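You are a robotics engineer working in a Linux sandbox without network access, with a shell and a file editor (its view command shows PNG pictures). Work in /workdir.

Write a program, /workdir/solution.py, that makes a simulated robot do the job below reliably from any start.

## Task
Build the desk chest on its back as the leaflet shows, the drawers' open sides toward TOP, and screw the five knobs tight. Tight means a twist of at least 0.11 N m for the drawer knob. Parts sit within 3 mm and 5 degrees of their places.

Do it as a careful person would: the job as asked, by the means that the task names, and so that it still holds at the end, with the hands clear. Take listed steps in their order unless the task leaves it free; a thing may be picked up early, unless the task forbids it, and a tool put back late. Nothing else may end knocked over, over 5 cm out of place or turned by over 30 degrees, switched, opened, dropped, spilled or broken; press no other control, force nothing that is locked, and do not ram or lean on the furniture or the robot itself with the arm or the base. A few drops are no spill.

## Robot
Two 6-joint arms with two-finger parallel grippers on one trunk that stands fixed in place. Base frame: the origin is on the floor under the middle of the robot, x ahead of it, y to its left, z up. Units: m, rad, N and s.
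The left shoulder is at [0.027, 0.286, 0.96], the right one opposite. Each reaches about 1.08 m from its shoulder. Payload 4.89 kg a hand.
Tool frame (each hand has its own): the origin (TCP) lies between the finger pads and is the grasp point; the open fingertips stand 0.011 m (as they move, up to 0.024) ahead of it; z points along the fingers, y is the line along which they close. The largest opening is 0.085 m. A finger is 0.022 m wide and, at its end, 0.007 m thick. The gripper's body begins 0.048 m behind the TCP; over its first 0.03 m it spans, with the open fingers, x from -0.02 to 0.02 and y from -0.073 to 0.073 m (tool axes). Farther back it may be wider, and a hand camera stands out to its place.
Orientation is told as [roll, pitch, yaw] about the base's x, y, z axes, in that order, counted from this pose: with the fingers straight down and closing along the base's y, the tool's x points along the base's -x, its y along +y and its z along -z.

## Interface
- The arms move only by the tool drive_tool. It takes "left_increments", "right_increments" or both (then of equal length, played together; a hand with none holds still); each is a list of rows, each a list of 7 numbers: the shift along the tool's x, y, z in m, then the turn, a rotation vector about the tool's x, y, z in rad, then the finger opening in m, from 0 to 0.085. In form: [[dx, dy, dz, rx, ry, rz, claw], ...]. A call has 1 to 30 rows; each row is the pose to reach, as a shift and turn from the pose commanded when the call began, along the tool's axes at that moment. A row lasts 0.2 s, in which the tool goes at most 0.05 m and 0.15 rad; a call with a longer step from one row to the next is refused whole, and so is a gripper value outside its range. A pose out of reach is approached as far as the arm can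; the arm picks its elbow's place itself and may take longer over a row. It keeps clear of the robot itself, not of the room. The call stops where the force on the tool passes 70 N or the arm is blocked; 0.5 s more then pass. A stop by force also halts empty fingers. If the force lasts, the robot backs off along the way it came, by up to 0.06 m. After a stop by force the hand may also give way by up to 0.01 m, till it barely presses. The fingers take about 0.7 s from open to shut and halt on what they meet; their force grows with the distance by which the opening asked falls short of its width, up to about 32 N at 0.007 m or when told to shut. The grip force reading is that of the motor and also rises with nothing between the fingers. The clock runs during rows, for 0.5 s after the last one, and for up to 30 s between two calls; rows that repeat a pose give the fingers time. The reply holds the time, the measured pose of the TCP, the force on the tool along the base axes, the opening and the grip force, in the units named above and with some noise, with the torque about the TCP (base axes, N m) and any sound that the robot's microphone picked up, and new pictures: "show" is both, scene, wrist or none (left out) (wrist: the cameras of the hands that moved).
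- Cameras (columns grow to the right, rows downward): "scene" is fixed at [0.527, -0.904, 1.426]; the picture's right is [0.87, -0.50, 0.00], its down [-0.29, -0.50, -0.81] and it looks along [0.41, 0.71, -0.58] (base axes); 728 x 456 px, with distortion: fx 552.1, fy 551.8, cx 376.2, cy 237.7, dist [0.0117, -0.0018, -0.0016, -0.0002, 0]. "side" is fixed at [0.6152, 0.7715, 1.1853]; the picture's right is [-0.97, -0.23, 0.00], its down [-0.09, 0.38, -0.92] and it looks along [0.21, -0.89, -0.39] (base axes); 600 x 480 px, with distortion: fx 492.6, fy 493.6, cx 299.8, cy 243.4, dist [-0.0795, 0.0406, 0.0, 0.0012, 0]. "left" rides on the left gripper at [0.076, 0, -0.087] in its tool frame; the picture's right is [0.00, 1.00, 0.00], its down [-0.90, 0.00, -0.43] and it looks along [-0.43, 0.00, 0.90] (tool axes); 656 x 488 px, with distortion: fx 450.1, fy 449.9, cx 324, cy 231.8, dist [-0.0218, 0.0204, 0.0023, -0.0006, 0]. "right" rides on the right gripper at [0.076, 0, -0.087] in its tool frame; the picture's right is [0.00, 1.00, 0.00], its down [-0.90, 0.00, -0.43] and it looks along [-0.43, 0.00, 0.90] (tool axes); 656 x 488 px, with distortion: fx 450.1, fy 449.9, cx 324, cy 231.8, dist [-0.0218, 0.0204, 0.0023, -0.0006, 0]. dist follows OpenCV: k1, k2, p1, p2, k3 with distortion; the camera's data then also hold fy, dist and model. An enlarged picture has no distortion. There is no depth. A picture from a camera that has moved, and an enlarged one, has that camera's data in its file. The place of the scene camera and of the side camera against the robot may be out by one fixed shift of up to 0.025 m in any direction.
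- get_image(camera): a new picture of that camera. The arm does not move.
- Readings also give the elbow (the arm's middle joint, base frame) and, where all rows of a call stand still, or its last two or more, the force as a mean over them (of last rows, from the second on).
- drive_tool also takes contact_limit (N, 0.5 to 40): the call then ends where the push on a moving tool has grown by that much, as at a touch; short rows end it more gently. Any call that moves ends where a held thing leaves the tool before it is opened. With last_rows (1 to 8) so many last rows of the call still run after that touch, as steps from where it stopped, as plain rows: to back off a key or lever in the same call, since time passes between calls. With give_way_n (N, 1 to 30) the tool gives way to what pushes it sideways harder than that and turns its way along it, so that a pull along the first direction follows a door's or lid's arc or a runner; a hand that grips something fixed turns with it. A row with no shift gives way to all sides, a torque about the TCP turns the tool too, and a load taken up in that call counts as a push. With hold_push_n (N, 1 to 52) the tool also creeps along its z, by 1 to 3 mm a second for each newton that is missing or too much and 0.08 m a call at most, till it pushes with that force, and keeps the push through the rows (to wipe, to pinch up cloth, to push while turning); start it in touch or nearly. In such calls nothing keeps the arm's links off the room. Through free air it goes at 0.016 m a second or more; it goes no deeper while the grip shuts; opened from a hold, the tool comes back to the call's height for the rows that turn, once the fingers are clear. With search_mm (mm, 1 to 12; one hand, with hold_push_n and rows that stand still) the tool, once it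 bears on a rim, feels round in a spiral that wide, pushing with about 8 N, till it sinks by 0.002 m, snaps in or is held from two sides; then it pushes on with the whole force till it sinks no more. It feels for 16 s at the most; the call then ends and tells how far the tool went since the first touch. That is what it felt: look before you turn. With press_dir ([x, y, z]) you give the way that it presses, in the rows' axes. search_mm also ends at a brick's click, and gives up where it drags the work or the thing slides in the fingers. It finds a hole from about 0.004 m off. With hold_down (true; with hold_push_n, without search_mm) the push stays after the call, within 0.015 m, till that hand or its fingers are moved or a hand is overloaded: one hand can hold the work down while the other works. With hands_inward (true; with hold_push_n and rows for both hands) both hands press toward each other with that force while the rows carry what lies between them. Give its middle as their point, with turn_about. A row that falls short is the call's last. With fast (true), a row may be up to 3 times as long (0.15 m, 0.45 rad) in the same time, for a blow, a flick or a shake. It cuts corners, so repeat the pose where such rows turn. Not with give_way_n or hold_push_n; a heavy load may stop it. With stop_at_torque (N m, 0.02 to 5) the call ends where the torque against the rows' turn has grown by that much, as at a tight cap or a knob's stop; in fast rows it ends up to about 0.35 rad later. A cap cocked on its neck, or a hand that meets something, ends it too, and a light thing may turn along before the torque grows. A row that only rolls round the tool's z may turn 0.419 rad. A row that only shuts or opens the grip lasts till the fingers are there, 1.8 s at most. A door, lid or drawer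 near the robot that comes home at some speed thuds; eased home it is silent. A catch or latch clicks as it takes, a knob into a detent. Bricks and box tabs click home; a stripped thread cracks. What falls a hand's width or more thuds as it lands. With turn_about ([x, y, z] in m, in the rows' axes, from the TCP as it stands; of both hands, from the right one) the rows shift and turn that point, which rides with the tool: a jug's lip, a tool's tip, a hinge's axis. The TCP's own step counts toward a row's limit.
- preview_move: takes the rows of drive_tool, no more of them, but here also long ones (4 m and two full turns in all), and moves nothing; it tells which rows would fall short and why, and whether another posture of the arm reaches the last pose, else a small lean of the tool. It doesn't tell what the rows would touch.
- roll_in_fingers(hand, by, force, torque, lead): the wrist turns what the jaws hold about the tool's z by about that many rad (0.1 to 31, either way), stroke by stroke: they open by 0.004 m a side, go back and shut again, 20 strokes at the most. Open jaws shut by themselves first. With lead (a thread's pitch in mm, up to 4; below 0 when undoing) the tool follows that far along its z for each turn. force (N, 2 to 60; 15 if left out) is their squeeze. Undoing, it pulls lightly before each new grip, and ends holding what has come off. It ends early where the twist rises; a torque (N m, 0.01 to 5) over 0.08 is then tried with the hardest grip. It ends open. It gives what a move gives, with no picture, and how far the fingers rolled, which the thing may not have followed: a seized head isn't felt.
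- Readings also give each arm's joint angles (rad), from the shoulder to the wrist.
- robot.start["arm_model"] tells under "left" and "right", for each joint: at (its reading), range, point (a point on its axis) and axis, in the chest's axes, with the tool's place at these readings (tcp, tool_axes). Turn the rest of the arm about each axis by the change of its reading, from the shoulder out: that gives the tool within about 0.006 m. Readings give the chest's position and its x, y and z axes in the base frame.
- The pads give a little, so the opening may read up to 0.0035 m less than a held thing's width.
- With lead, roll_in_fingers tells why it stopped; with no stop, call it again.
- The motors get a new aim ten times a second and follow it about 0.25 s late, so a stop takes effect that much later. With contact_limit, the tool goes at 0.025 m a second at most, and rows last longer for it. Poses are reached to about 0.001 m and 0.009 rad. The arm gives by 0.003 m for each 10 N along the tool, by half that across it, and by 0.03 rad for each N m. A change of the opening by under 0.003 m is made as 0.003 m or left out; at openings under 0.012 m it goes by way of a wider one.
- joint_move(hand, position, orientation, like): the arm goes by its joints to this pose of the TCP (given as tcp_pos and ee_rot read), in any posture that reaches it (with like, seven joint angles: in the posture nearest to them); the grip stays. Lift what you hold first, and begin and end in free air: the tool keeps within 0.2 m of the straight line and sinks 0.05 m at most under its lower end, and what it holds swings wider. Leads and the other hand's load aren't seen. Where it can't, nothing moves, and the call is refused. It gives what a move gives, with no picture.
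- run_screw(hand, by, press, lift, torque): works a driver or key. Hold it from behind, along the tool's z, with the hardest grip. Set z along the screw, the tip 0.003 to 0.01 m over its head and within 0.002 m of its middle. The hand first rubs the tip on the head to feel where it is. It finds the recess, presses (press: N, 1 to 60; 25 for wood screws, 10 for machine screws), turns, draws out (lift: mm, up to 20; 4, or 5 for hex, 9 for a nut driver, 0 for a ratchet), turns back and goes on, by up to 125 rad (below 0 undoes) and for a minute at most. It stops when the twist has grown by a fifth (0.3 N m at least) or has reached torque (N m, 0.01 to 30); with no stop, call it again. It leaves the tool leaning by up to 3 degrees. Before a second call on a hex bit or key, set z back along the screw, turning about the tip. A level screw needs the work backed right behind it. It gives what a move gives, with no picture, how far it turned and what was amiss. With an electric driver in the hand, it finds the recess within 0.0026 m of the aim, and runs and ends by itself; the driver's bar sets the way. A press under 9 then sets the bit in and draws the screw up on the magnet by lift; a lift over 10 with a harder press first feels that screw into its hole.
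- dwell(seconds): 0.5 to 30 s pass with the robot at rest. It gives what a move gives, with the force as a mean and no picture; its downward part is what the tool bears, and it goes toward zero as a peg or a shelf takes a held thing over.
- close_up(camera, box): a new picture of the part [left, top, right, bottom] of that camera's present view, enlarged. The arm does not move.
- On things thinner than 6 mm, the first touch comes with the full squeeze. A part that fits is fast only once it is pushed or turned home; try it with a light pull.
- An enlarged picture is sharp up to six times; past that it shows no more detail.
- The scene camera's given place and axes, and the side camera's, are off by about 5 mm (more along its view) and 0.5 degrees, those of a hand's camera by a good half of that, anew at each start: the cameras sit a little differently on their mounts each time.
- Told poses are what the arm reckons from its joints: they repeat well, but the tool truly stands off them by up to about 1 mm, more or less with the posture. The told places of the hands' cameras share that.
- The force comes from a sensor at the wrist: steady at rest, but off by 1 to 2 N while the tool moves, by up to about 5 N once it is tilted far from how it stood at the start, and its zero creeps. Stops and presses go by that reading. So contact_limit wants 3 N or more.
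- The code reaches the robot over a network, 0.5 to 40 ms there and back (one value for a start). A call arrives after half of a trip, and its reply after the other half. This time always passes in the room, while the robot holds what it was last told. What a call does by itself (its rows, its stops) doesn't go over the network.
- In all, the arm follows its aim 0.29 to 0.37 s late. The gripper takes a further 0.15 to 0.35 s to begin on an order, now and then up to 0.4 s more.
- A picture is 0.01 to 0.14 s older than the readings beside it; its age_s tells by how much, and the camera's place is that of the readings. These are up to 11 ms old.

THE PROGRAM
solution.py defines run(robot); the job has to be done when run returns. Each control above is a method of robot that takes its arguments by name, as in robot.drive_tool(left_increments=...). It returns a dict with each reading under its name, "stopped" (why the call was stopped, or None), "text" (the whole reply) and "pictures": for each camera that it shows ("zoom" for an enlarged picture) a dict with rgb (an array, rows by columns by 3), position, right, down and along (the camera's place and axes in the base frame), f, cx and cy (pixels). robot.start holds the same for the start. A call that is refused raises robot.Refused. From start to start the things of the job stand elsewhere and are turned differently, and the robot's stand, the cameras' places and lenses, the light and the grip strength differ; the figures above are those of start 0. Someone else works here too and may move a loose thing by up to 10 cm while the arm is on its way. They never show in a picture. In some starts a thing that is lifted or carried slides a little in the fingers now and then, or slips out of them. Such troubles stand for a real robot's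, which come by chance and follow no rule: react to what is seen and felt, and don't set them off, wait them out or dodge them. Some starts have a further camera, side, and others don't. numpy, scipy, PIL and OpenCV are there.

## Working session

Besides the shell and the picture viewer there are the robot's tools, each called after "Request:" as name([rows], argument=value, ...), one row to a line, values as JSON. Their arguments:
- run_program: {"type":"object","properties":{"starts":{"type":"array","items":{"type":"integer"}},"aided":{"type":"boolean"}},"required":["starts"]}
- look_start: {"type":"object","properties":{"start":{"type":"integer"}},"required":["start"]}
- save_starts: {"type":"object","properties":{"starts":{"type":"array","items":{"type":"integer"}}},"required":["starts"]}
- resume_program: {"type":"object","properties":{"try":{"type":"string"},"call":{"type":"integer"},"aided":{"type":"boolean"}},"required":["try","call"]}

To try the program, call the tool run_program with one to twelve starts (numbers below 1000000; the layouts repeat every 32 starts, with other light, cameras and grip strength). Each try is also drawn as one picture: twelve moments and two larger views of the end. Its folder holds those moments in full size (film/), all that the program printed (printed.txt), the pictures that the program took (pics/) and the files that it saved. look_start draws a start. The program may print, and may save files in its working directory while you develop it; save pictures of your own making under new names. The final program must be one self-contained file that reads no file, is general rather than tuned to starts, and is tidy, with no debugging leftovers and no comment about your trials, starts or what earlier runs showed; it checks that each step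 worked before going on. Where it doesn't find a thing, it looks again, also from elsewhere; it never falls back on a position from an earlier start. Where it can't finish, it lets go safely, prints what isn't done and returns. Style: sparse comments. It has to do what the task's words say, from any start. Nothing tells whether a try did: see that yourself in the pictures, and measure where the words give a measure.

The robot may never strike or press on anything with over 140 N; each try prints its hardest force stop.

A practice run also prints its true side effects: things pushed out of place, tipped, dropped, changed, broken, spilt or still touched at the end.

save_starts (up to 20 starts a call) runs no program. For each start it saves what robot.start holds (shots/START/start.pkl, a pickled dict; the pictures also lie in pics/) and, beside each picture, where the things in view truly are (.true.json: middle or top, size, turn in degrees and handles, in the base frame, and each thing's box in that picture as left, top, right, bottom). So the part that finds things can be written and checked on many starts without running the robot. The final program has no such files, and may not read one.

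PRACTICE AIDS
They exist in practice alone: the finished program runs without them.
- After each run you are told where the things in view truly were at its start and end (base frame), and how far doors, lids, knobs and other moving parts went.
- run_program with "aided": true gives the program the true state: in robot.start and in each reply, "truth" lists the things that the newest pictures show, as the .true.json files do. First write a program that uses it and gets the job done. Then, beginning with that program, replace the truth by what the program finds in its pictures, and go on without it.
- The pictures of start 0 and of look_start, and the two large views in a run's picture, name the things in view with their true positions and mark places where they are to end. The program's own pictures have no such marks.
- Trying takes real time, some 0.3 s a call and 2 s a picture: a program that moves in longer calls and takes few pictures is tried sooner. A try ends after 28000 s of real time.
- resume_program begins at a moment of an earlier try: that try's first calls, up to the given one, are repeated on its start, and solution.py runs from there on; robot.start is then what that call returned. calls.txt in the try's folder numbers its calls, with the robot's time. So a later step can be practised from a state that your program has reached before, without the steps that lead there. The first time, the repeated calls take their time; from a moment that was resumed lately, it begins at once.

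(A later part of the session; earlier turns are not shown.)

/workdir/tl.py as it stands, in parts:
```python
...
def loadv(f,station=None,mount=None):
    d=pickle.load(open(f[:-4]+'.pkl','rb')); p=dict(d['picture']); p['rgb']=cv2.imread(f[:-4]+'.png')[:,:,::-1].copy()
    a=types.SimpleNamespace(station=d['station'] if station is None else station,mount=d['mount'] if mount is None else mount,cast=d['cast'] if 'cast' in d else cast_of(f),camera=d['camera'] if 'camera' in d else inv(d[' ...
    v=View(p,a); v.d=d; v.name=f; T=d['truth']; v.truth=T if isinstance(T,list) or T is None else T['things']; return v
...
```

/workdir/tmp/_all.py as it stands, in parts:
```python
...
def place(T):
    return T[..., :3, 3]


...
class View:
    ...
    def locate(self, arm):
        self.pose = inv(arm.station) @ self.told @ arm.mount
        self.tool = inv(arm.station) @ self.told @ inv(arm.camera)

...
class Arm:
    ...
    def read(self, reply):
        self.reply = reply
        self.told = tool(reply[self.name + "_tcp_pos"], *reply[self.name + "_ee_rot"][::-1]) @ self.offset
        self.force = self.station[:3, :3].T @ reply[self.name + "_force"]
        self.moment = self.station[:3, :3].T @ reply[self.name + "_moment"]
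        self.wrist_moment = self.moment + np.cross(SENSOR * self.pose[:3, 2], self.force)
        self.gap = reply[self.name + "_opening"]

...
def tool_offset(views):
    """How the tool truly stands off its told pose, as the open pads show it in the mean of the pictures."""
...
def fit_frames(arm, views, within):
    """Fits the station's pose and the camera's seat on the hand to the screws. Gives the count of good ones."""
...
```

```bash
cd /workdir && cat src/g_bench.py src/h_moves.py
```

```text
# ---------------------------------------------------------------- what is where

class Seat:
    def __init__(self, name, shape, x, y, yaw=0.0, turn=0):
        self.name, self.shape = name, shape
        self.pose = upright((x, y, RIM + shape.height / 2 * (1 if shape is KNOB else -1)), yaw) @ HALF_TURNS[turn]


class Thing:
    """While it is lost, its pose only tells where to begin the search."""

    def __init__(self, seats, pose, lost=False):
        self.shape, self.seats, self.pose, self.lost, self.seat = seats[0].shape, seats, pose, lost, None


CELLS = [(WIDE, 0.026, 0.061), (WIDE, 0.026, -0.061), (SMALL, -0.037, 0.081), (SMALL, -0.037, 0), (SMALL, -0.037, -0.081)]
STEPS = [
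    [Seat("right side", SIDE, 0, -0.1235), Seat("left side", SIDE, 0, 0.1235, turn=1)],
    [Seat("floor", FLOOR, 0.0575, 0, PI / 2), Seat("top", TOP, -0.0685, 0, PI / 2), Seat("shelf", SHELF, -0.0055, 0, PI / 2)],
    [Seat("right divider", DIVIDER, -0.037, -0.0405), Seat("left divider", DIVIDER, -0.037, 0.0405),
     Seat("lower divider", DIVIDER, 0.026, 0)],
    [Seat("right foot", FOOT, 0.0865, -0.1235), Seat("left foot", FOOT, 0.0865, 0.1235)],
    [Seat(f"drawer {k}", shape, x, y, -PI / 2) for k, (shape, x, y) in enumerate(CELLS, 1)],
    [Seat(f"knob {k}", KNOB, x, y) for k, (_, x, y) in enumerate(CELLS, 1)],
]
RACK_SLOTS = [(-0.1095, 0.365), (-0.1095, 0.420), (0.011, 0.320), (0.061, 0.320), (0.111, 0.320),
              (-0.064, 0.206), (-0.064, 0.258), (-0.064, 0.310), (-0.159, 0.225), (-0.159, 0.295)]
LOOSE_AREA = np.array([0.03, -0.22, 0]), (0.3, 0.42)
SURVEY = [(-0.08, -0.05, 0.3, 1.3), (0.08, -0.15, 0.5, 1.25), (-0.02, -0.42, 0, 1.3), (0.12, -0.42, -0.3, 1.1), (0, -0.25, -0.7, 1.15)]
ROUND = [(0, 1.45), (-0.55, 0.9), (-1.1, 1.2), (0, 0.85), (0.55, 1.15), (1.1, 0.9), (1.5, 1.25)]
WALL = block((0.36, 0.45), (-0.9, 0.9), (0, 0.8))


class Bench:
    """The two arms, and what is known to stand on the bench."""

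    def __init__(self, robot):
        self.arms = self.left, self.right = Arm(robot, "left"), Arm(robot, "right")
        self.parked, self.leaflet, self.things = None, None, []
        for seat, (x, y) in zip(itertools.chain(*STEPS), RACK_SLOTS):
            self.things.append(Thing([seat], frame((x, y, 0.004 + seat.shape.height / 2) - place(seat.pose)) @ seat.pose))
        for step in STEPS[-2:]:
            self.things += [Thing([other for other in step if other.shape is seat.shape], frame(LOOSE_AREA[0]), True) for seat in step]

    def known(self, but=None):
        things = [(thing.shape, thing.pose) for thing in self.things if not thing.lost and thing is not but]
        return things + ([] if self.leaflet is None else [(LEAFLET, self.leaflet)])

    def boxes(self, but=None):
        unseen = [block((0.14, 0.4), (-0.65, 0.6), (0, 0.26))] if self.leaflet is None else []
        return FIXTURES + [WALL] + unseen + [box for shape, T in self.known(but) for box in shape.boxes(T)]

    def lost(self):
        return sorted((thing for thing in self.things if thing.lost), key=lambda thing: -norm(thing.shape.body.half))

    def free_spots(self, thing, rest):
        """Poses on the open bench for a thing that lies as in rest, and what each costs."""
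        x, y, yaw = table(np.arange(-0.2, 0.11, 0.025), np.arange(-0.56, 0.56, 0.04), np.arange(8) * PI / 4).T
        poses = upright(vectors(x, y, 0), yaw) @ rest
        points = carry(poses, thing.shape.core)
        room = clearance(points, 0.004, self.boxes(thing)[1:], 0.07)
        inside = np.min(BENCH.half[:2] - abs(points[..., :2] - place(BENCH.pose)[:2]), (1, 2))
        way = sum(norm(place(poses) - place(T), axis=1) for T in (thing.pose, thing.pose, thing.seats[0].pose))
        free = (room > 0.012) & (inside > 0.04)
        return poses[free], 0.015 / room[free] + (0.1 if thing.shape is KNOB else 0.03) / inside[free] + 0.5 * way[free]

    def park(self, arm):
        """Takes the hand out of the way, to where its camera overlooks the station."""
        x, y, z = carry(inv(arm.station), arm.shoulder + (0.47, 0.03 * arm.side, 0.08))
        arm.travel(tool((x, y, z), math.atan2(-y, -x), -0.7), self.boxes(), claw=OPEN)

    def clear_for(self, arm):
        other = self.left if arm is self.right else self.right
        if other is not self.parked:
            self.park(other)
        self.parked = other
        return arm

    def nearer(self, point):
        return self.clear_for(min(self.arms, key=lambda arm: norm(point - arm.base) + 0.1 * (arm is self.parked)))

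    def look(self, arm, target, distance, swing, dip, screens=()):
        """A view from about the wanted direction, or from the nearest one that is in reach and open; if there is one."""
        tries = table((0, 0.3, -0.3, 0.6, -0.6, 1, -1), (0, -0.15, 0.15, -0.3, 0.3, -0.45), (0, 0.05, 0.1, 0.2, 0.3))
        poses = np.array([camera_pose(target, distance + extra, arm.heading(target) + swing + aside, dip + steeper)
                          for aside, steeper, extra in tries])
        rays = carry(poses, (0.076, 0, -0.087)) - target
        costs = abs(tries) @ (1, 2, 4) + 1.5 * np.any([ray_hits(box, target, rays) < 1 for box in screens], 0)
        boxes = self.boxes()
        able = (arm.spare(poses) > 0.015) & (arm.room(poses, OPEN, boxes + [BLANKET], far=0.04) > 0.03)
        for T in poses[able][np.argsort(costs[able], kind="stable")]:
            if arm.route(arm.goal, T, boxes) is not None:
                arm.travel(T, boxes, claw=OPEN, stay=2)
                return [arm.look()]
        return []

    def look_round(self, centre, distance, sides, thing=None):
        arm = self.nearer(centre)
        screens = [box for shape, T in self.known(thing) for box in shape.boxes(T)] if thing else ()
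        return [view for swing, dip in sides for view in self.look(arm, centre, distance, swing, dip, screens)]

    def locate_station(self, arm):
        """Finds the station, then measures it and the hand's camera from many sides. Gives the views."""
        self.clear_for(arm)
        for view in (view for y in (0, 0.15, -0.15, 0.3, -0.3) for view in self.look(arm, y * Y, 0.6, -arm.heading(y * Y), 1.15)):
            score, found = spot_station(view)
            if score > 0.5:
                arm.station = arm.station @ found
                break
        else:
            raise Trouble("the back panel is not to be seen")
        views, good, middle = [], 0, np.array([-0.02, 0.04 + 0.06 * arm.side, PANEL_TOP])
        for farther in (0, 0.04):
            for swing, dip, distance in ((0, 1.1, 0.36), (0.6, 0.85, 0.42), (1.2, 1.25, 0.3), (0.5, 1.5, 0.28), (-0.1, 0.8, 0.36),
                                         (-0.5, 1.45, 0.4), (-1.2, 1.2, 0.3), (-0.7, 0.9, 0.34)):
                views += self.look(arm, middle, distance + farther, swing, dip)
                good = fit_frames(arm, views, 0.015 if good < 10 else 0.008)
            if fit_frames(arm, views, 0.004) >= 28:
                arm.correct(tool_offset(views))
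                arm.cast = colour_cast(views)
                return views
        raise Trouble("the screws of the jig are not to be seen")

    def check(self, thing, views):
        """Fits a thing's pose anew. If the views show that it is not there, it counts as lost."""
        scene, shape = Scene(views, self.known(thing)), thing.shape
        if scene.tally(shape.edges, thing.pose)[1] > 0.08:
            T = scene.knob_at(place(thing.pose)) if shape is KNOB and not thing.seat else scene.refine(shape, thing.pose)
            thing.lost = scene.score(shape, T) < (0.3 if thing.seat else 0.4)
            if thing.seat and (thing.lost or not sits(T, thing.seat)):
                thing.seat = None
            if not thing.lost and not thing.seat:
                thing.pose = T
        return not thing.lost

    def locate_stud(self, arm, seat):
        """The foot of the stud over a cell, if its drawer is home."""
        front, eyes, studs = place(seat.pose) * (1, 1, 0) + RIM * Z, [], []
        for view in (view for swing in (-0.5, 0.5, 0, 1, -1) for view in self.look(arm, front, 0.22, swing, 1.1)):
            stud = find_stud(view, front)
            if stud is not None:
                eyes.append(view.eye)
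                studs.append(stud)
                slopes = (np.array(eyes) - studs)[:, :2] / (np.array(eyes) - studs)[:, 2:]
                slopes -= slopes.mean(0)
                if norm(slopes) > 0.2:
                    rise = -np.sum(slopes * (np.array(studs) - front)[:, :2]) / np.sum(slopes ** 2)
                    if abs(rise) < 0.0025:
                        return np.mean(studs, 0)
        return None

    def confirm(self, thing, seat):
        """Looks whether the thing is home in the seat, and notes it."""
        thing.seat, thing.pose, before = seat, seat.pose, thing.pose
        top = place(seat.pose) * (1, 1, 0) + RIM * Z
        if thing.shape not in DRAWERS:
            self.check(thing, self.look_round(top, 0.2 + norm(thing.shape.body.half), [(-0.5, 1.0), (0.5, 1.0)]))
        elif self.locate_stud(self.nearer(top), seat) is None:
            thing.seat = None
        if not thing.seat and thing.pose is seat.pose:
            thing.pose = before
        return bool(thing.seat)

    def study(self, thing):
        """Looks closely at a thing before it is taken; for a drawer, until its open side is clear."""
        shape, views = thing.shape, []
        target = place(thing.pose) + 0.6 * (abs(thing.pose[2, :3]) @ shape.body.half) * Z
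        ahead = self.nearer(target).heading(target)
        first = np.clip(wrap(2 * (math.atan2(thing.pose[1, 1], thing.pose[0, 1]) - ahead)) / 2, -0.9, 0.9)
        distance = 0.2 + norm(shape.body.half)
        for sides in [(first, 0.9), (first - math.copysign(1, first), 1.1)], [(first, 0.7)], [(1.2, 0.8)], [(-1.2, 0.8)]:
            views += self.look_round(target, distance, sides, thing)
            if not self.check(thing, views):
                raise Trouble(f"a {shape.name} is no longer where it was")
            if shape not in DRAWERS or not ready(shape, thing.pose):
                return
            scene = Scene(views, self.known(thing))
            votes = scene.open_side(shape, thing.pose)
            if abs(votes) >= 2:
                thing.pose = scene.refine(shape, thing.pose @ HALF_TURNS[0 if votes > 0 else 3])
                return
        thing.pose = scene.variant(shape, thing.pose)

    def survey(self):
        """Looks over the loose drawers and knobs, and finds those that stand on the bench."""
        arm = self.clear_for(self.right)
        views = [view for x, y, heading, dip in SURVEY
                 for view in self.look(arm, np.array([x, y, 0]), 0.5, heading - arm.heading((x, y)), dip)]
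        for thing in self.things[len(RACK_SLOTS):]:
            if not thing.lost and not thing.seat:
                self.check(thing, views)
        for shape in (WIDE, SMALL, KNOB):
            missing, scene = [thing for thing in self.lost() if thing.shape is shape], Scene(views, self.known())
            if missing:
                if shape is KNOB:
                    poses = map(scene.knob_at, scene.brass_spots(*LOOSE_AREA, 0.02))
                else:
                    poses = [scene.variant(shape, scene.refine(shape, T)) for T in scene.standing_drawers(shape, *LOOSE_AREA)]
                for score, T in scene.ranked(shape, poses):
                    if missing and score > (0.45 if shape is KNOB else 0.55) and Scene([], self.known()).fits(shape, T):
                        thing = missing.pop()
                        thing.pose, thing.lost = T, False

    def search(self, views, centre):
        """Searches the views for what is lost, and makes sure of it from close by."""
        for thing in self.lost():
            for score, T in Scene(views, self.known()).search(thing.shape, centre, 0.17)[:1]:
                if score > 0.35:
                    size = norm(thing.shape.body.half)
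                    scene = Scene(self.look_round(place(T), 0.2 + size, ROUND[::2], thing), self.known())
                    score, T = max([(scene.score(thing.shape, T), T)] + scene.search(thing.shape, place(T), 0.03 + size), key=lambda pair: pair[0])
                    if score > 0.48:
                        thing.pose, thing.lost = T, False

    def review(self, centre):
        """Looks at a place from many sides, checks what should be there and searches for what is lost."""
        centre = np.array([*centre[:2], 0.03])
        views = self.look_round(centre, 0.38, ROUND)
        self.search(views, centre)
        firm = any(thing.seat and thing.shape in BOARDS for thing in self.things)
        near = [thing for thing in self.things
                if not (thing.lost or firm and thing.seat) and norm(place(thing.pose) - centre) < 0.25]
        if not all([self.check(thing, views) for thing in near]):
            self.search(views, centre)

    def find_lost(self):
        """Searches the whole bench, beginning where the thing was last seen."""
        if any(thing.shape is KNOB or thing.shape in DRAWERS for thing in self.lost()):
            self.survey()
        for thing in self.lost():
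            centres = table((-0.12, 0.1), np.arange(-0.5, 0.51, 0.2), 0)
            for centre in [place(thing.pose), *sorted(centres, key=lambda centre: norm(centre - place(thing.pose)))]:
                if thing.lost:
                    self.review(centre)


def sits(T, seat):
    """Whether a thing at T is home."""
    miss = inv(seat.pose) @ T
    swing = math.acos(min(1, miss[2, 2])) if seat.shape is KNOB else norm(turn_of(miss))
    return norm(place(miss)) < 0.003 and swing < (0.3 if seat.shape is KNOB else 0.07)


def guided(thing, seat):
    """Whether the thing is on its way into the seat."""
    misses = inv(seat.pose) @ thing.pose @ (SPINS if seat.shape is KNOB else seat.shape.turns)
    return any(norm(miss[:2, 3]) < 0.005 and abs(miss[2, 3]) < max(seat.shape.guide - 0.004, 0.0025) and norm(turn_of(miss)) < 0.15
               for miss in misses)


# ---------------------------------------------------------------- taking and putting

NUDGES = np.array([(0, 0), (1.5, 0), (-1.5, 0), (0, 1.5), (0, -1.5), (1.5, 1.5), (-1.5, -1.5), (1.5, -1.5), (-1.5, 1.5),
                   (3, 0), (-3, 0), (0, 3), (0, -3)]) / 1000


def in_pads(T):
    """The part of a small move that is left once the pads have centred and squared what is between them."""
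    return frame(place(T) * (1, 0, 1), turn_of(T) * Y)


def squeeze_in(arm, T):
    """Gets the fingers round a thing as wide as they open: one goes down beside it and pushes, then the other follows."""
    def at(aside, short, roll):
        return T @ frame((0, aside - OPEN / 2, 0.011 - short), roll * X) @ frame((0, OPEN / 2, -0.011))

    arm.move(at(-0.003, 0.03, -0.08))
    if arm.move(at(-0.003, 0.006, -0.08), step=0.005, contact_limit=8):
        return True
    arm.move(at(0.002, 0.006, -0.08), step=0.001)
    arm.move(at(0.0036, 0.006, 0), swing=0.01, stay=2)
    return arm.move(at(0.0036, 0, 0), step=0.001, contact_limit=12)


def close_on(arm, thing, grip, T):
    """Goes in with open fingers and grips."""
    opening = arm.claw
    arm.move(backed(T))
    touched = squeeze_in(arm, T) if grip.width > OPEN - SLACK else arm.move(T, step=0.005, contact_limit=10)
    miss = inv(T) @ arm.pose
    if not touched or miss[2, 3] > -0.003:
        if touched:
            arm.move(shifted(arm.goal, z=0.001))
            miss = inv(T) @ arm.pose
        arm.grip(0)
        if -0.004 < arm.gap - grip.width < 0.003:
            arm.load, arm.hold, arm.width = thing, grip.hold @ in_pads(miss), grip.width
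            return
        arm.grip(opening)
    arm.move(backed(arm.goal), step=0.01)
    raise Trouble(f"the fingers did not get hold of a {thing.shape.name}")


def opening_at(arm, T, width, boxes):
    return min(OPEN, width + next((slack for slack in (0.02, 0.015) if arm.room(T, width, boxes, slack) > 0.003), SLACK))


def take(bench, thing, grip, lift=True):
    arm, shape = bench.clear_for(grip.arm), thing.shape
    arm.travel(backed(grip.tool), bench.boxes(), claw=opening_at(arm, grip.tool, grip.width, bench.boxes(thing)), stay=2)
    scene = Scene([arm.look()], bench.known(thing))
    freedom = (0.0003, 0.0003, 0, 0, 0, 0 if shape is KNOB else 0.005)
    seen = scene.refine(shape, grip.pose, freedom, level_axes(grip.pose), (8, 6, 4, 3, 2))
    if scene.tally(shape.edges, seen)[1] > 0.04 and scene.score(shape, seen) < 0.25:
        thing.lost = True
        raise Trouble(f"a {shape.name} is no longer where it was")
    close_on(arm, thing, grip, seen @ inv(grip.pose) @ grip.tool)
    if lift and arm.move(shifted(arm.goal, z=0.018), step=0.005, contact_limit=35):
        arm.move(shifted(arm.goal, z=-0.002))
        let_go(bench, arm)
        raise Trouble(f"a {shape.name} is stuck")


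def regard(bench, arm):
    """Sees with both cameras how the load sits in the fingers. Tells whether it is where it was thought to be."""
    views = [arm.look(), bench.parked.watch(arm)]
    shape, scene, hand = arm.load.shape, Scene(views, bench.known(arm.load)), views[0].tool
    x, z, turn = table(np.arange(-6, 7) * 0.002, np.arange(-2, 12) * 0.002, np.arange(-18, 19) * 0.02).T
    poses = hand @ frame(vectors(x, 0, z), vectors(0, turn, 0)) @ inv(arm.hold)
    fits = [scene.refine(shape, T, (0.002, 0.0005, 0.002, 0.003, 0.03, 0.003), arm.hold)
            for T in [hand @ inv(arm.hold), *scene.best(shape.edges[::3], poses, 3)]]
    scores = [scene.match(shape.edges, T) - 0.05 * (k > 0) for k, T in enumerate(fits)]
    moved = in_pads(inv(fits[np.argmax(scores)] @ arm.hold) @ hand)
    slid = norm(place(moved)) > 0.0025 or norm(turn_of(moved)) * norm(shape.body.half) > 0.002
    if slid and max(scores) > 0.25:
        arm.hold = arm.hold @ moved
    return max(scores) > 0.25 and not slid


def let_go(bench, arm):
    thing, arm.load = arm.load, None
    thing.pose = arm.pose @ inv(arm.hold)
    arm.grip(opening_at(arm, arm.pose, arm.width, bench.boxes(thing)))
    arm.move(backed(arm.goal), step=0.012)


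def bring(bench, arm, T):
    """Carries the load to a little over T."""
    arm.travel(shifted(T, z=0.025) @ arm.hold, bench.boxes(arm.load), stay=2)
    regard(bench, arm)


def set_down(bench, arm, T):
    bring(bench, arm, T)
    arm.move(shifted(T, z=0.008) @ arm.hold, step=0.01)
    arm.move(shifted(T, z=-0.008) @ arm.hold, step=0.003, contact_limit=4)
    let_go(bench, arm)


def unload(bench, arm):
    """Sets the load down on the best free spot, however it is held."""
    holds, options = holds_at(arm.hold[None], arm.width, place(arm.hold)[None], 0), []
    for rest in rests_of(arm.load.shape)[0]:
        poses, costs = bench.free_spots(arm.load, rest)
        costs = costs + strain(arm, poses[:, None] @ holds.pose, holds, bench.boxes(arm.load))[:, 0]
        options += [(costs.min(), poses[costs.argmin()])] if len(costs) else []
    set_down(bench, arm, min(options, key=lambda option: option[0])[1])


def hand_over(bench, giver, grip, meeting):
    thing, taker = giver.load, grip.arm
    bring(bench, giver, shifted(meeting, z=-0.025))
    giver.settle(meeting @ giver.hold, 0.12)
    thing.pose = giver.pose @ inv(giver.hold)
    bench.parked = None
    centres, radii = giver.balls(giver.pose, giver.width)
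    boxes = bench.boxes() + [Box(frame(centre), np.full(3, 0.7 * radius)) for centre, radius in zip(centres, radii)]
    taker.travel(backed(thing.pose @ grip.hold), boxes, claw=min(OPEN, grip.width + 0.025))
    close_on(taker, thing, grip, thing.pose @ grip.hold)
    let_go(bench, giver)
    bench.clear_for(taker)


def spiral(T, size):
    shares = np.arange(1, 21) / 20
    return list(shifted(T, size * shares * np.cos(5 * PI * shares), size * shares * np.sin(5 * PI * shares)))


def enter(arm, T, guide, lever):
    """Lowers the load into the mouth of its guides, rubbing it about where it bears on them. Tells whether it went in."""
    arm.settle(shifted(T, z=guide + 0.004), lever)
    arm.rest(6)
    weight, moment = arm.force[2], arm.wrist_moment

    def bears():
        return arm.force[2] - weight > 1.5 or abs((arm.wrist_moment - moment) @ T[:3, 1]) > 0.09

    for depth in np.arange(0.002, min(guide, 0.009), 0.002):
        low = shifted(T, z=guide - depth)
        arm.move(low, step=0.002, stay=4)
        for size in (0.0015, 0.0028):
            if bears():
                arm.drive(spiral(low, size) + [low] * 6)
        if bears():
            return False
    return True


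def slide(arm, T, press):
    """Pushes the load down its guides, yielding to them sideways."""
    for limit in (8, 12):
        drift = place(arm.pose) - place(arm.goal)
        T = shifted(T, *drift[:2] * (abs(drift[:2]) > 0.0007))
        arm.move(shifted(T, z=-press), step=0.005, contact_limit=limit)
        left = arm.pose[2, 3] - T[2, 3]
        arm.move(shifted(T, z=left + 0.001))
        if left < 0.0025:
            break


def put_in(bench, arm, seat):
    """Slides the load into its seat. Where the fingers have no room, it glides the last bit by itself."""
    thing, guide = arm.load, seat.shape.guide
    bring(bench, arm, shifted(seat.pose, z=guide))
    for x, y in NUDGES:
        T = shifted(seat.pose, x, y) @ arm.hold
        entered = enter(arm, T, guide, norm(seat.shape.body.half[:2]))
        if regard(bench, arm) and entered:
            early, = headroom(*arm.balls(T[None], arm.width, SLACK), bench.boxes(thing), 0.003, 0.001, guide / 2)
            slide(arm, shifted(T, z=early), 0 if early else 0.005)
            return let_go(bench, arm)
        arm.move(shifted(T, z=guide + 0.012), step=0.004)
    raise Trouble(f"the {seat.name} does not go in")


def press_home(bench, thing):
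    """Presses with a fingertip on the higher end of a thing that may stand proud in its guides."""
    ends = carry(thing.pose @ thing.shape.body.pose, table((-0.7, 0.7), 0, (-1, 1)) * thing.shape.body.half)
    x, y, z = ends[ends[:, 2].argmax()]
    arm = bench.nearer((x, y, z))
    yaw, pitch = table(arm.heading((x, y)) + np.array([0, 0.5, -0.5]), (0, -0.2, -0.4, -0.6)).T
    tools = shifted(backed(tool((x, y, RIM), yaw, pitch), fingertip(0)), z=-0.011 * np.sin(pitch))
    T = tools[np.argmax(np.minimum(arm.spare(shifted(tools, z=z - RIM + 0.03)), arm.spare(tools)).clip(max=0.02) + 0.001 * pitch)]
    arm.travel(shifted(T, z=z - RIM + 0.025), bench.boxes(), claw=0)
    arm.move(shifted(T, z=-0.004), step=0.005, contact_limit=15)
    arm.move(shifted(arm.goal, z=0.04))
```

```bash
cd /workdir && cat src/i_knobs.py src/j_job.py src/dev.py
```

```text
# ---------------------------------------------------------------- the knobs

LEAD = 0.001
LOOSE = KNOB_WIDTH + SLACK
TIGHT = 0.19  # N m, well over the 0.11 asked for, as the wrist's reading is noisy


def set_on(bench, arm, home):
    """Feels the drawer's front with the knob, then lowers the knob until it sinks over the stud."""
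    beside = shifted(home, y=-0.017)
    bring(bench, arm, shifted(beside, z=0.003))
    arm.move(shifted(beside, z=0.007) @ arm.hold, step=0.01)
    if not arm.move(shifted(beside, z=-0.008) @ arm.hold, step=0.002, contact_limit=5):
        raise Trouble("a knob does not touch the drawer")
    arm.hold = shifted(arm.hold, z=(arm.pose @ inv(arm.hold))[2, 3] - home[2, 3])
    arm.move(*(shifted(T, z=STUD + 0.008) @ arm.hold for T in (beside, home)), step=0.01, stay=2)
    scene, knob = Scene([arm.look()], bench.known(arm.load)), arm.pose @ inv(arm.hold)
    seen = scene.refine(KNOB, knob, (0.002, 0, 0, 0, 0, 0), slacks=(12, 8, 5, 3, 2))
    if scene.match(KNOB.edges, seen) > 0.3:
        arm.hold = inv(seen) @ arm.pose
    for x, y in NUDGES * 0.8:
        top = shifted(home, x, y, STUD)
        arm.settle(shifted(top, z=0.004) @ arm.hold)
        arm.move(shifted(top, z=-0.0045) @ arm.hold, step=0.0012, stay=3)
        if (arm.pose @ inv(arm.hold))[2, 3] < top[2, 3] - 0.0015:
            return
        arm.move(shifted(top, z=0.005) @ arm.hold)
    raise Trouble("a knob does not find its stud")


def twist(arm):
    """The torque about the upright, as a mean of several readings."""
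    readings = []
    for _ in range(3):
        arm.rest(3)
        readings.append(arm.moment[2])
    return np.mean(readings)


def tighten(arm, pose_at, yaw):
    """With the fingers round the seated knob, turns it in small steps until it bears enough torque."""
    free = twist(arm)
    arm.grip(0)
    for step in range(1, 16):
        arm.drive([pose_at(yaw - 0.035 * step)] * 3)
        if abs(arm.moment[2] - free) > TIGHT + 0.02 and abs(twist(arm) - free) > TIGHT:
            return True
    return False


def screw(arm, home, usual_hold, low, high):
    """Turns the knob down stroke by stroke between the two yaws; tells whether it got tight."""
    x, y, start = place(arm.pose @ inv(arm.hold))
    turn = 0.0

    def pose_at(yaw, ahead=0.0):
        return upright((x, y, max(home[2, 3], start - (turn + ahead) * LEAD / 2 / PI) - 0.001), yaw) @ arm.hold

    def yaw_now():
        return (low + high) / 2 + wrap(yaw_of(arm.pose @ inv(arm.hold)) - (low + high) / 2)

    def arc(start, end, swing):
        return np.linspace(start, end, 2 + int(abs(end - start) / swing))[1:]

    while turn < 55 and abs(arm.gap - KNOB_WIDTH) < 0.003:
        first = yaw_now()
        yaws = arc(first, low, 0.14 if turn + first - low < 33 else 0.1)
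        stopped = arm.drive([pose_at(yaw, first - yaw) for yaw in yaws], stop_at_torque=0.18)
        last = yaw_now()
        turn += max(first - last, 0.3)
        arm.hold = usual_hold
        back = [arm.goal] + [shifted(pose_at(yaw), z=0.001) for yaw in arc(last, high, 0.3)]
        arm.drive(back + back[-1:] * 3, claw=[LOOSE] * (len(back) + 2) + [LOOSE if stopped else 0], fast=True)
        if stopped and tighten(arm, pose_at, high):
            return True
    return False


def screw_on(bench, thing, plan):
    arm = bench.clear_for(plan.take.arm)
    low, high = sweep(arm, plan.seat.pose, plan.take.hold, bench.boxes(thing))
    stud = bench.locate_stud(arm, plan.seat)
    if stud is None:
        raise Trouble(f"the stud for the {plan.seat.name} is not to be seen")
    home = upright(stud + KNOB.height / 2 * Z, high)
    if guided(thing, plan.seat):
        pose = shifted(home, z=max(thing.pose[2, 3] - home[2, 3], 0))
        take(bench, thing, plan.take._replace(pose=pose, tool=pose @ plan.take.hold), lift=False)
    else:
        take(bench, thing, plan.take)
        set_on(bench, arm, home)
    tight = screw(arm, home, plan.take.hold, low, high)
    let_go(bench, arm)
    if not tight:
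        raise Trouble("a knob does not get tight")


# ---------------------------------------------------------------- the job

PATIENCE = 20


class Job:
    def __init__(self, robot):
        self.bench, self.focus = Bench(robot), None

    def open_seats(self):
        return [seat for step in STEPS for seat in step if not any(thing.seat is seat for thing in self.bench.things)]

    def get_bearings(self):
        views = [view for arm in self.bench.arms for view in self.bench.locate_station(arm)]
        self.bench.leaflet = find_leaflet(views)
        self.bench.survey()

    def in_the_way(self, thing, seats):
        """A stray thing that lies on this one or over its seats."""
        poses = shifted(np.array([seat.pose for seat in seats])[:, None], z=np.arange(0, 0.1, 0.01)).reshape(-1, 4, 4)
        points = carry(np.r_[poses, shifted(thing.pose, z=np.array([0.006, 0.015]))], thing.shape.core)
        strays = [other for other in self.bench.things if not (other is thing or other.seat or other.lost)]
        return next((other for other in sorted(strays, key=lambda other: -other.pose[2, 3])
                     if clearance(points, 0, other.shape.boxes(other.pose)).min() < 0), None)

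    def finish(self, thing, seat):
        """Makes sure that a thing in its guides is home."""
        for _ in range(3):
            if self.bench.confirm(thing, seat):
                return
            if thing.shape in (SIDE, KNOB):
                break
            press_home(self.bench, thing)
        thing.lost = True
        raise Trouble(f"the {seat.name} is not home")

    def carry_out(self, thing, plan):
        bench = self.bench
        try:
            if plan.seat and thing.shape is KNOB:
                screw_on(bench, thing, plan)
            else:
                take(bench, thing, plan.take)
                if plan.meeting is not None:
                    hand_over(bench, plan.take.arm, plan.put, plan.meeting)
                put_in(bench, plan.put.arm, plan.seat) if plan.seat else set_down(bench, plan.put.arm, plan.put.pose)
        except Dropped:
            if thing.shape is not KNOB and plan.seat and norm(place(thing.pose - plan.seat.pose)[:2]) < 0.02:
                thing.lost = False
                thing.lost = not bench.confirm(thing, plan.seat)
            raise
        except Trouble:
            plan.take.arm.failed.append(plan.take.tool)
            raise
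        if plan.seat:
            self.finish(thing, plan.seat)

    def advance(self):
        """Makes one move toward filling a seat of the first step that is not finished."""
        bench, waiting = self.bench, self.open_seats()
        seats = next(seats for step in STEPS if (seats := [seat for seat in step if seat in waiting]))
        things = [thing for thing in bench.things if not thing.seat and not thing.lost and set(thing.seats) & set(seats)]
        if seats[0].shape is KNOB or seats[0].shape in DRAWERS:
            things.sort(key=lambda thing: norm(place(thing.pose)[:2]))
        for thing in things:
            self.focus = thing
            own = [seat for seat in thing.seats if seat in seats]
            begun = [seat for seat in own if guided(thing, seat)]
            if begun and thing.shape is not KNOB:
                return self.finish(thing, begun[0])
            own = begun or own[:1 if thing.shape is KNOB else 5]
            stray = self.in_the_way(thing, own)
            if stray:
                self.focus, thing, own = stray, stray, [seat for seat in stray.seats if seat in waiting]
            bench.study(thing)
            plan = Planner(bench, thing, own).best(aside=bool(stray))
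            if plan:
                return self.carry_out(thing, plan)
        raise Trouble(f"there is no way to get at the {seats[0].name}")

    def free_hands(self):
        """Sets down what the hands still hold."""
        for arm in self.bench.arms:
            try:
                if arm.load:
                    unload(self.bench, arm)
            except Trouble:
                if arm.load:
                    let_go(self.bench, arm)

    def take_stock(self):
        self.free_hands()
        if self.focus and not self.focus.seat:
            self.bench.review(place(self.focus.pose))
        self.bench.find_lost()

    def work(self):
        """Goes on until the chest is built, or many moves in a row have filled no seat."""
        self.get_bearings()
        fewest, moves, unsure = math.inf, 0, False
        while self.open_seats() and moves < PATIENCE:
            try:
                self.take_stock() if unsure else self.advance()
                unsure = False
            except Trouble as trouble:
                print("Trouble:", trouble)
                unsure = True
            moves = moves + 1 if len(self.open_seats()) >= fewest else 0
            fewest = min(fewest, len(self.open_seats()))


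def run(robot):
    job = Job(robot)
    for step in [job.work, job.free_hands] + [partial(job.bench.park, arm) for arm in job.bench.arms]:
        try:
            step()
        except Trouble as trouble:
            print("Stopped:", trouble)
    missing = [seat.name for seat in job.open_seats()]
    print("Not done: " + ", ".join(missing) if missing else "The chest is built and its knobs are tight.")


# ---- development only
import pickle, os, time, traceback, base64, random
np.set_printoptions(suppress=True, linewidth=200, precision=4)
_LOG = open('log.txt', 'w')
def L(*a):
    print(*map(short, a), file=_LOG); _LOG.flush()
def short(x):
    if isinstance(x, np.ndarray) and x.shape == (4, 4): return 'T%s%s' % (x[:3, 3].round(4), turn_of(x @ DOWN if x[2, 2] < -0.3 else x).round(2))
    if isinstance(x, Arm): return x.name
    if isinstance(x, (float, np.floating)): return '%.3f' % x
    return str(x)
def diff(A, B):
    D = inv(A) @ B
    return 'd%s%s' % ((place(D) * 1000).round(1), (turn_of(D) * 1000).round().astype(int))
_n, TAG, TRUTH, CALLS, JOB, ALL = [0], ['v'], [None], [0], [None], {}
DROP = {}
RESUME = {}
class Spy:
    def __init__(s, robot):
        s._r = robot; s.start = dict(robot.start); s.Refused = robot.Refused
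        if robot.start['time'] > 1: s.start['pictures'] = {k: robot.get_image(camera=k)['pictures'][k] for k in ('left', 'right')}
    def __getattr__(s, k):
        f = getattr(s._r, k)
        def g(**kw):
            r = f(**kw); CALLS[0] += 1
            if r.get('truth') and r.get('pictures'):
                T = r['truth']; TRUTH[0] = T if isinstance(T, list) else T['things']
            return r
        return g
def nearest(shape, T):
    arm = JOB[0].bench.right if T[1, 3] < 0 else JOB[0].bench.left
    c = carry(arm.station @ T, (0, 0, 0.0045 * (shape in DRAWERS)))
    ts = [t for t in TRUTH[0] or [] if shape.name in t['name']]
    if not ts: return 'truth -'
    t = min(ts, key=lambda t: norm(np.array(t['centre']) - c))
    return 'truth%s y%s t%s' % (((np.array(t['centre']) - c) * 1000).round().astype(int), t['yaw'], t['tilt'])
def state():
    b = JOB[0].bench; seats = list(itertools.chain(*STEPS))
    return dict(arms=[(a.station, a.mount, a.aim, a.claw, a.cast, a.camera, a.offset) for a in b.arms], leaflet=b.leaflet, parked=b.arms.index(b.parked) if b.parked else None,
                things=[(t.pose, t.lost, seats.index(t.seat) if t.seat else None) for t in b.things],
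                loads=[(b.things.index(a.load), a.hold, a.width) if a.load else None for a in b.arms])
def restore(b, st):
    seats = list(itertools.chain(*STEPS))
    for a, v in zip(b.arms, st['arms']): a.station, a.mount, a.aim, a.claw, a.cast, a.camera, a.offset = v; a.read(a.reply)
    b.leaflet = st['leaflet']; b.parked = None if st['parked'] is None else b.arms[st['parked']]
    for t, (pose, lost, seat) in zip(b.things, st['things']): t.pose, t.lost, t.seat = pose, lost, None if seat is None else seats[seat]
def hook(owner, name):
    def deco(f):
        old = owner[name] if isinstance(owner, dict) else getattr(owner, name)
        def new(*a, **k): return f(old, *a, **k)
        owner.__setitem__(name, new) if isinstance(owner, dict) else setattr(owner, name, new)
    return deco
G = globals()
@hook(View, '__init__')
def _(old, self, picture, arm):
    old(self, picture, arm)
    _n[0] += 1
    self.name = name = '%03d_%s_%s' % (_n[0], TAG[0], arm.name[0])
    cv2.imwrite(name + '.png', picture['rgb'][:, :, ::-1])
    pickle.dump(dict(picture={k: v for k, v in picture.items() if k != 'rgb'}, station=arm.station, mount=arm.mount, camera=arm.camera, cast=arm.cast, truth=TRUTH[0], tool=arm.pose, gap=arm.gap, state=state()), open(name + '.pkl', 'wb'))
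@hook(Arm, 'drive')
def _(old, self, poses, claw=None, **o):
    try:
        return old(self, poses, claw, **o)
    finally:
        e = np.r_[self.pose[:3, 3] - poses[-1][:3, 3], turn_of(self.pose @ inv(poses[-1]))] * 1000
        extra = [l for l in self.reply['text'].split('\n') if l.startswith('heard')]
        L('   ', CALLS[0], self.name[0], 't%.0f' % self.reply['time'], len(poses), self.pose, 'e', np.round(e, 1), 'F', np.round(self.force, 1), 'M', np.round(self.moment, 2), 'b%.2f' % (self.wrist_moment @ self.pose[:3, 1]), 'g', '%.4f' % self.gap, 'm%.3f' % self.spare(self.pose), (self.reply['stopped'] or '')[8:75], *extra)
def tagged(owner, name, tag):
    @hook(owner, name)
    def _(old, *a, **k):
        before, TAG[0] = TAG[0], tag
        try: return old(*a, **k)
        finally: TAG[0] = before
for o, n, t in ((Bench, 'locate_station', 'cal'), (Bench, 'survey', 'sur'), (Bench, 'study', 'study'), (Bench, 'review', 'rev'), (Bench, 'search', 'close'),
                (G, 'take', 'take'), (G, 'regard', 'held'), (Bench, 'locate_stud', 'stud'), (G, 'set_on', 'seton'), (Bench, 'confirm', 'home')): tagged(o, n, t)
@hook(Bench, 'check')
def _(old, self, thing, views):
    before, sc = thing.pose, Scene(views, self.known(thing))
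    r = old(self, thing, views)
    T = sc.refine(thing.shape, thing.pose) if thing.seat else thing.pose
    L(' check', views[-1].name, thing.shape.name, 'LOST' if thing.lost else 'seated' if thing.seat else 'ok', 's%.2f' % sc.score(thing.shape, T), 'vis%.2f' % sc.tally(thing.shape.edges, T)[1], diff(before, T), nearest(thing.shape, T))
    return r
@hook(Scene, 'search')
def _(old, self, shape, centre, reach, *a):
    t = time.time(); r = old(self, shape, centre, reach, *a)
    L(' search', self.sights[-1].view.name, shape.name, centre.round(3), [round(float(s), 2) for s, _ in r[:3]], *([r[0][1], nearest(shape, r[0][1])] if r else []), '%.0fs' % (time.time() - t))
    return r
@hook(Scene, 'open_side')
def _(old, *a):
    r = old(*a); L(' votes', r); return r
@hook(Bench, 'survey')
def _(old, self):
    old(self); L('SURVEY lost:', [t.shape.name for t in self.lost()])
@hook(Planner, 'best')
def _(old, self, aside=False):
    t = time.time(); p = old(self, aside)
    def desc(g): return '%s w%.0f tip%s tilt%.2f' % (g.arm.name[0], g.width * 1000, np.round(carry(g.hold, (0, 0, fingertip(g.width))) * 1000).astype(int), np.arccos(-g.tool[2, 2]))
    L('PLAN', self.shape.name, self.thing.pose, 'aside' * aside, *(['NONE'] if p is None else ['%.2f' % p.cost, desc(p.take), '->', 'HAND ' + desc(p.put) if p.meeting is not None else p.seat.name if p.seat else short(p.put.pose)]))
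    return p
@hook(G, 'close_on')
def _(old, arm, thing, grip, T):
    L(' last look', diff(grip.tool, T)); return old(arm, thing, grip, T)
@hook(G, 'regard')
def _(old, bench, arm):
    before = arm.hold; ALL['m'] = []; r = old(bench, arm); m = ALL.pop('m'); s, T, sc = max(m, key=lambda p: p[0])
    L(' regard', _n[0], r, 's%.2f/%.2f' % (m[0][0], s), diff(before, inv(T) @ sc.sights[0].view.tool), 'TAKEN' * (arm.hold is not before), nearest(arm.load.shape, arm.pose @ inv(arm.hold)))
    return r
@hook(Scene, 'match')
def _(old, self, edges, poses, *a):
    r = old(self, edges, poses, *a)
    if 'm' in ALL and poses.ndim == 2: ALL['m'].append((r, poses, self))
    return r
@hook(Bench, 'locate_stud')
def _(old, self, arm, seat):
    n = _n[0]; r = old(self, arm, seat); L(' stud', _n[0] - n, None if r is None else ((r - place(seat.pose))[:2] * 1000).round(1)); return r
@hook(G, 'press_home')
def _(old, *a):
    L(' PRESS'); return old(*a)
@hook(G, 'enter')
def _(old, *a):
    r = old(*a)
    if not r: L(' enter failed')
    return r
@hook(G, 'screw')
def _(old, *a):
    t = a[0].reply['time']; r = old(*a); L(' screw', r, '%.0fs' % (a[0].reply['time'] - t), a[3], a[4]); return r
@hook(Job, 'advance')
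def _(old, self):
    self.bench.left.rest(1)
    pickle.dump(state(), open('state_%d.pkl' % CALLS[0], 'wb'))
    L('ADVANCE call', CALLS[0], 'open', len(self.open_seats()))
    try: return old(self)
    except Trouble as e:
        L('TROUBLE', e); ALL['troubles'] = ALL.get('troubles', 0) + 1
        if ALL['troubles'] > DROP.get('most', 8): raise RuntimeError('too many troubles')
        raise
@hook(Arm, 'travel')
def _(old, self, end, boxes, **o):
    if self.load and random.random() < DROP.get(self.load.shape.name, 0) and not getattr(self.load, 'dropped', False):
        self.load.dropped = True
        path = self.route(self.goal, end, boxes, carry(inv(self.hold), self.load.shape.core))
        k = random.randrange(len(path)); rows = [self.goal]
        for T in path[:k + 1]: rows.extend(between(rows[-1], T, 0.048, 0.14))
        more = list(rows)
        for T in path[k + 1:k + 3]: more.extend(between(more[-1], T, 0.048, 0.14))
        more = more[:len(rows) + 1]
        self.drive(more[1:], claw=[0] * (len(more) - 3) + [min(OPEN, self.width + 0.008)] * 2 if len(more) > 3 else min(OPEN, self.width + 0.008))
        L('FORCED DROP', self.load.shape.name, k, len(path), self.pose @ inv(self.hold))
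        self.lose_load()
    return old(self, end, boxes, **o)
@hook(Job, '__init__')
def _(old, self, robot):
    old(self, robot); JOB[0] = self
@hook(Job, 'get_bearings')
def _(old, self):
    key = round(self.bench.left.reply['time'], 1)
    if key > 1:
        restore(self.bench, pickle.loads(base64.b64decode(min(RESUME.items(), key=lambda kv: abs(kv[0] - key))[1])))
        ALL.get('resumed', lambda job: None)(self)
    else:
        old(self); L('BEARINGS', self.bench.left.station, self.bench.right.station, self.bench.leaflet, [diff(np.eye(4), a.offset) for a in self.bench.arms])
@hook(G, 'run')
def _(old, robot):
    robot = Spy(robot)
    try: old(robot); L('END', [s.name for s in JOB[0].open_seats()])
    except Exception as e:
        L('CRASH', traceback.format_exc()[-900:]); print('CRASH', repr(e))
```

```bash
cd /workdir && cat tl.py && ls -t tmp | head -12 && ls runs | tail -8 && du -sh runs && df -h /workdir | tail -1
```

```text
import sys, glob, pickle, types, os, time, re
src=''.join(open('/workdir/src/'+f).read() for f in sorted(os.listdir('/workdir/src')) if f[1]=='_' and f.endswith('.py'))
open('/workdir/tmp/_all.py','w').write(src); exec(compile(src,'/workdir/tmp/_all.py','exec'))
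np.set_printoptions(suppress=True, linewidth=200, precision=4)
def loadv(f,station=None,mount=None):
    d=pickle.load(open(f[:-4]+'.pkl','rb')); p=dict(d['picture']); p['rgb']=cv2.imread(f[:-4]+'.png')[:,:,::-1].copy()
    a=types.SimpleNamespace(station=d['station'] if station is None else station,mount=d['mount'] if mount is None else mount,cast=d['cast'] if 'cast' in d else cast_of(f),camera=d['camera'] if 'camera' in d else inv(d['station']@d['tool'])@told_pose(p),gap=d.get('gap',0.085),pose=d.get('tool',np.eye(4)))
    v=View(p,a); v.d=d; v.name=f; T=d['truth']; v.truth=T if isinstance(T,list) or T is None else T['things']; return v
class FakeRobot:
    def __init__(s,n=0): s.start=pickle.load(open(f'/workdir/shots/{n}/start.pkl','rb'))
def draw(sight,shape,T,k=3,pad=15,dots=True):
    v=sight.view; px,_,ok=sight.trace(shape.edges,T); lo=np.maximum(px.min(0)-pad,0).astype(int); hi=np.minimum(px.max(0)+pad,v.size).astype(int)
    if (hi-lo).min()<4: return np.zeros((10,10,3),np.uint8)
    im=cv2.resize((255*(v.rgb[lo[1]:hi[1],lo[0]:hi[0],::-1].clip(0,255)/255)**0.8).astype(np.uint8),None,fx=k,fy=k,interpolation=cv2.INTER_CUBIC)
    if dots:
        for p in px[ok]: cv2.circle(im,tuple((((p-lo+0.5)*k-0.5)*16).astype(int).tolist()),20,(255,255,0),-1,cv2.LINE_AA,4)
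    return im
def sheet(ims,cols,size,out='tmp/a.png',labels=None):
    cells=[]
    for i,im in enumerate(ims):
        s=min(size[0]/im.shape[1],size[1]/im.shape[0]); r=cv2.resize(im,None,fx=s,fy=s,interpolation=cv2.INTER_AREA); c=np.zeros((size[1],size[0],3),np.uint8); c[:r.shape[0],:r.shape[1]]=r[:size[1],:size[0]]
        if labels: cv2.putText(c,labels[i],(2,12),0,0.42,(255,255,255),3); cv2.putText(c,labels[i],(2,12),0,0.42,(0,0,200),1)
        cells.append(c)
    while len(cells)%cols: cells.append(cells[0]*0)
    cv2.imwrite(out,np.vstack([np.hstack(cells[i:i+cols]) for i in range(0,len(cells),cols)]))

_casts={}
def cast_of(f):
    key=os.path.dirname(f),f[-5]
    if key not in _casts:
        _casts[key]=np.zeros(2)
        fs=sorted(glob.glob(key[0]+f'/*_cal_{key[1]}.png'))[1:9]
        if fs:
            last=pickle.load(open(fs[-1][:-4]+'.pkl','rb'))
            _casts[key]=colour_cast([loadv(g,last['station'],last['mount']) for g in fs])
        else: _casts[key]=np.array([0.13,0.29])
    return _casts[key]
_all.py
c6.py
c5.py
a.png
c4.py
c3.py
c2.py
e2.py
e1.py
c1.py
p3.py
g1.py
031_start1
032_start1
033_start1
034_start1
035_start0
035_start1
035_start6
035_start9
4.0G	runs
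/dev/vda        252G  5.5G   76G   7% /
```

```bash
cd /workdir && cat tmp/c5.py; echo ------; cat tmp/c6.py; grep -h BEARINGS runs/035*/log.txt | cut -c1-330
```

```text
exec(open('/workdir/tl.py').read())
for run in ('035_start1','035_start9'):
  for a in 'lr':
    rows=[]
    for f in sorted(glob.glob(f'runs/{run}/*_{a}.pkl'))[12:]:
        d=pickle.load(open(f,'rb')); p=d['picture']
        vt=inv(d['station'])@told_pose(p)@inv(d['camera']); D=inv(d['tool'])@vt
        rows.append((yaw_of(d['tool']@DOWN),*(place(D)*1000),*(turn_of(D)*1000),*((place(vt)-place(d['tool']))*1000)))
    rows=np.array(rows); rows=rows[np.argsort(rows[:,0])]
    print(run,a); print(rows[np.linspace(0,len(rows)-1,7).astype(int)].round(1))
------
exec(open('/workdir/tl.py').read())
for run in ('035_start1','035_start9','035_start6','035_start0'):
  for k,a in enumerate('lr'):
    fs=sorted(glob.glob(f'runs/{run}/*_{a}.png')); cal=[f for f in fs if '_cal_' in f][1:]; rest=[f for f in fs if re.search('_(home|take|study|stud|seton|held)_',f)][::2]
    last=pickle.load(open(rest[0][:-4]+'.pkl','rb')); S,M=last['station'],last['mount']; off=last['state']['arms'][k][6]; cam0=off@last['camera']
    obs=[]
    for f in cal+rest:
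        v=loadv(f,S,M)
        if v.focal[0]>600: continue
        found=[(s,find_screw(v,s,0.003)) for s in SCREWS]; found=[p for p in found if p[1] is not None]
        o=v.d['state']['arms'][k][6]; tt=v.d['station']@v.d['tool']@inv(o)
        if found: obs.append((v.focal,v.middle,v.told,tt@cam0,np.array([p[0] for p in found]),np.array([p[1] for p in found]),f in cal,yaw_of(tt@DOWN)))
    out=[]
    for mode in (2,3):
        def res(p,obs):
            m,b=frame(p[:3],p[3:6]),inv(frame(p[6:9],p[9:])); r=[]
            for o in obs:
                l=carry(inv(b@o[mode]@m),o[4]); r.append(l[:,:2]/l[:,2:]*o[0]+o[1]-o[5])
            return np.concatenate(r)
        p0=np.r_[place(M),turn_of(M),place(S),turn_of(S)]; usual=np.r_[np.zeros(6),p0[6:9],0,0,p0[11]]; spread=np.array([0.004]*3+[0.006]*3+[0.03,0.03,0.01,0.002,0.002,0.05])
        c=[o for o in obs if o[6]]; r=[o for o in obs if not o[6]]; far=[o for o in r if abs(o[7])>1.4]
        fit=least_squares(lambda p:np.r_[res(p,c).ravel(),.5*(p-usual)/spread],p0,x_scale=.001,loss='soft_l1',f_scale=.5)
        out.append('%s cal%.2f rest%.2f far%.2f m%s'%('cam' if mode==2 else 'tool',*[np.median(norm(res(fit.x,x),axis=1)) if x else 0 for x in (c,r,far)],(fit.x[:3]*1000).round(1)))
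    print(run[-2:],a,len(obs),' | '.join(out))
BEARINGS T[ 0.8998 -0.1011  0.7403][-0.  0.  0.] T[ 0.9    -0.1019  0.7399][-0.  0. -0.] T[0.3211 0.2741 0.1302][0.42 0.42 1.5 ] ['d[-0.7 -0.6 -0.2][0 0 0]', 'd[-1.  -1.1  0.5][0 0 0]']
BEARINGS T[ 0.8489 -0.1002  0.7392][-0.  0.  0.] T[ 0.8487 -0.1022  0.7407][-0.  0.  0.] T[0.2433 0.1973 0.1321][0.4  0.43 1.57] ['d[ 0.8 -0.6  0.7][0 0 0]', 'd[ 0.2 -1.6 -0.3][0 0 0]']
BEARINGS T[ 0.849  -0.0013  0.74  ][-0. -0. -0.] T[0.8492 0.0005 0.7406][ 0.  0. -0.] T[0.2584 0.0111 0.1341][0.43 0.36 1.35] ['d[ 0.1 -0.3  0.2][0 0 0]', 'd[-1.2 -0.7 -0.1][0 0 0]']
BEARINGS T[0.8497 0.0494 0.7394][0. 0. 0.] T[0.8497 0.0487 0.7389][ 0.  0. -0.] T[0.2499 0.1333 0.1336][0.44 0.36 1.36] ['d[-0.8 -0.4  0.7][0 0 0]', 'd[-1.  -0.9  0.2][0 0 0]']
```

```bash
cd /workdir && cat > tmp/c7.py <<'E'
exec(open('/workdir/tl.py').read())
for run in ('035_start1','035_start9','035_start6','035_start0'):
  for k,a in enumerate('lr'):
    cal=sorted(glob.glob(f'runs/{run}/*_cal_{a}.png'))[1:]
    vs=[loadv(f) for f in cal]; d=vs[-1].d
    arm=types.SimpleNamespace(station=d['station'],mount=d['mount'],camera=d['camera'])
    for v in vs: v.told=v.d['station']@v.d['tool']@d['camera']
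    for v in vs: v.locate(arm)
    for w in (0.008,0.004,0.004): n=fit_frames(arm,vs,w)
    print(run[-2:],a,n,(place(tool_offset(vs))*1000).round(1),(place(arm.station)*1000).round(1),(place(arm.camera@arm.mount)*1000).round(1))
E
python3 tmp/c7.py
```

```text
t1 l 51 [-0.6 -0.  -0. ] [849.9 -99.7 739.9] [ 75.7  -0.6 -81.4]
t1 r 58 [-0.9 -0.1  0.1] [ 850.  -100.4  740.2] [ 74.1   0.7 -85.6]
t9 l 55 [-0.4  0.1 -0.8] [849.6  49.8 741. ] [ 76.9  -1.6 -89.9]
t9 r 63 [-0.7  0.2  0.1] [849.8  49.7 739.4] [ 78.5   0.7 -87.8]
t6 l 60 [-0.8 -0.  -0.6] [849.8  -1.  740.9] [ 76.8  -0.2 -88.3]
t6 r 62 [-1.4  0.5  0.5] [849.6   1.4 740. ] [ 75.1   1.1 -87.6]
t0 l 57 [-0.5 -0.1  0.6] [899.8 -99.9 739.6] [ 79.2   1.4 -90.5]
t0 r 61 [-0.6 -0.2 -0.5] [ 899.9 -100.7  740.8] [ 76.9   0.4 -87.2]
```

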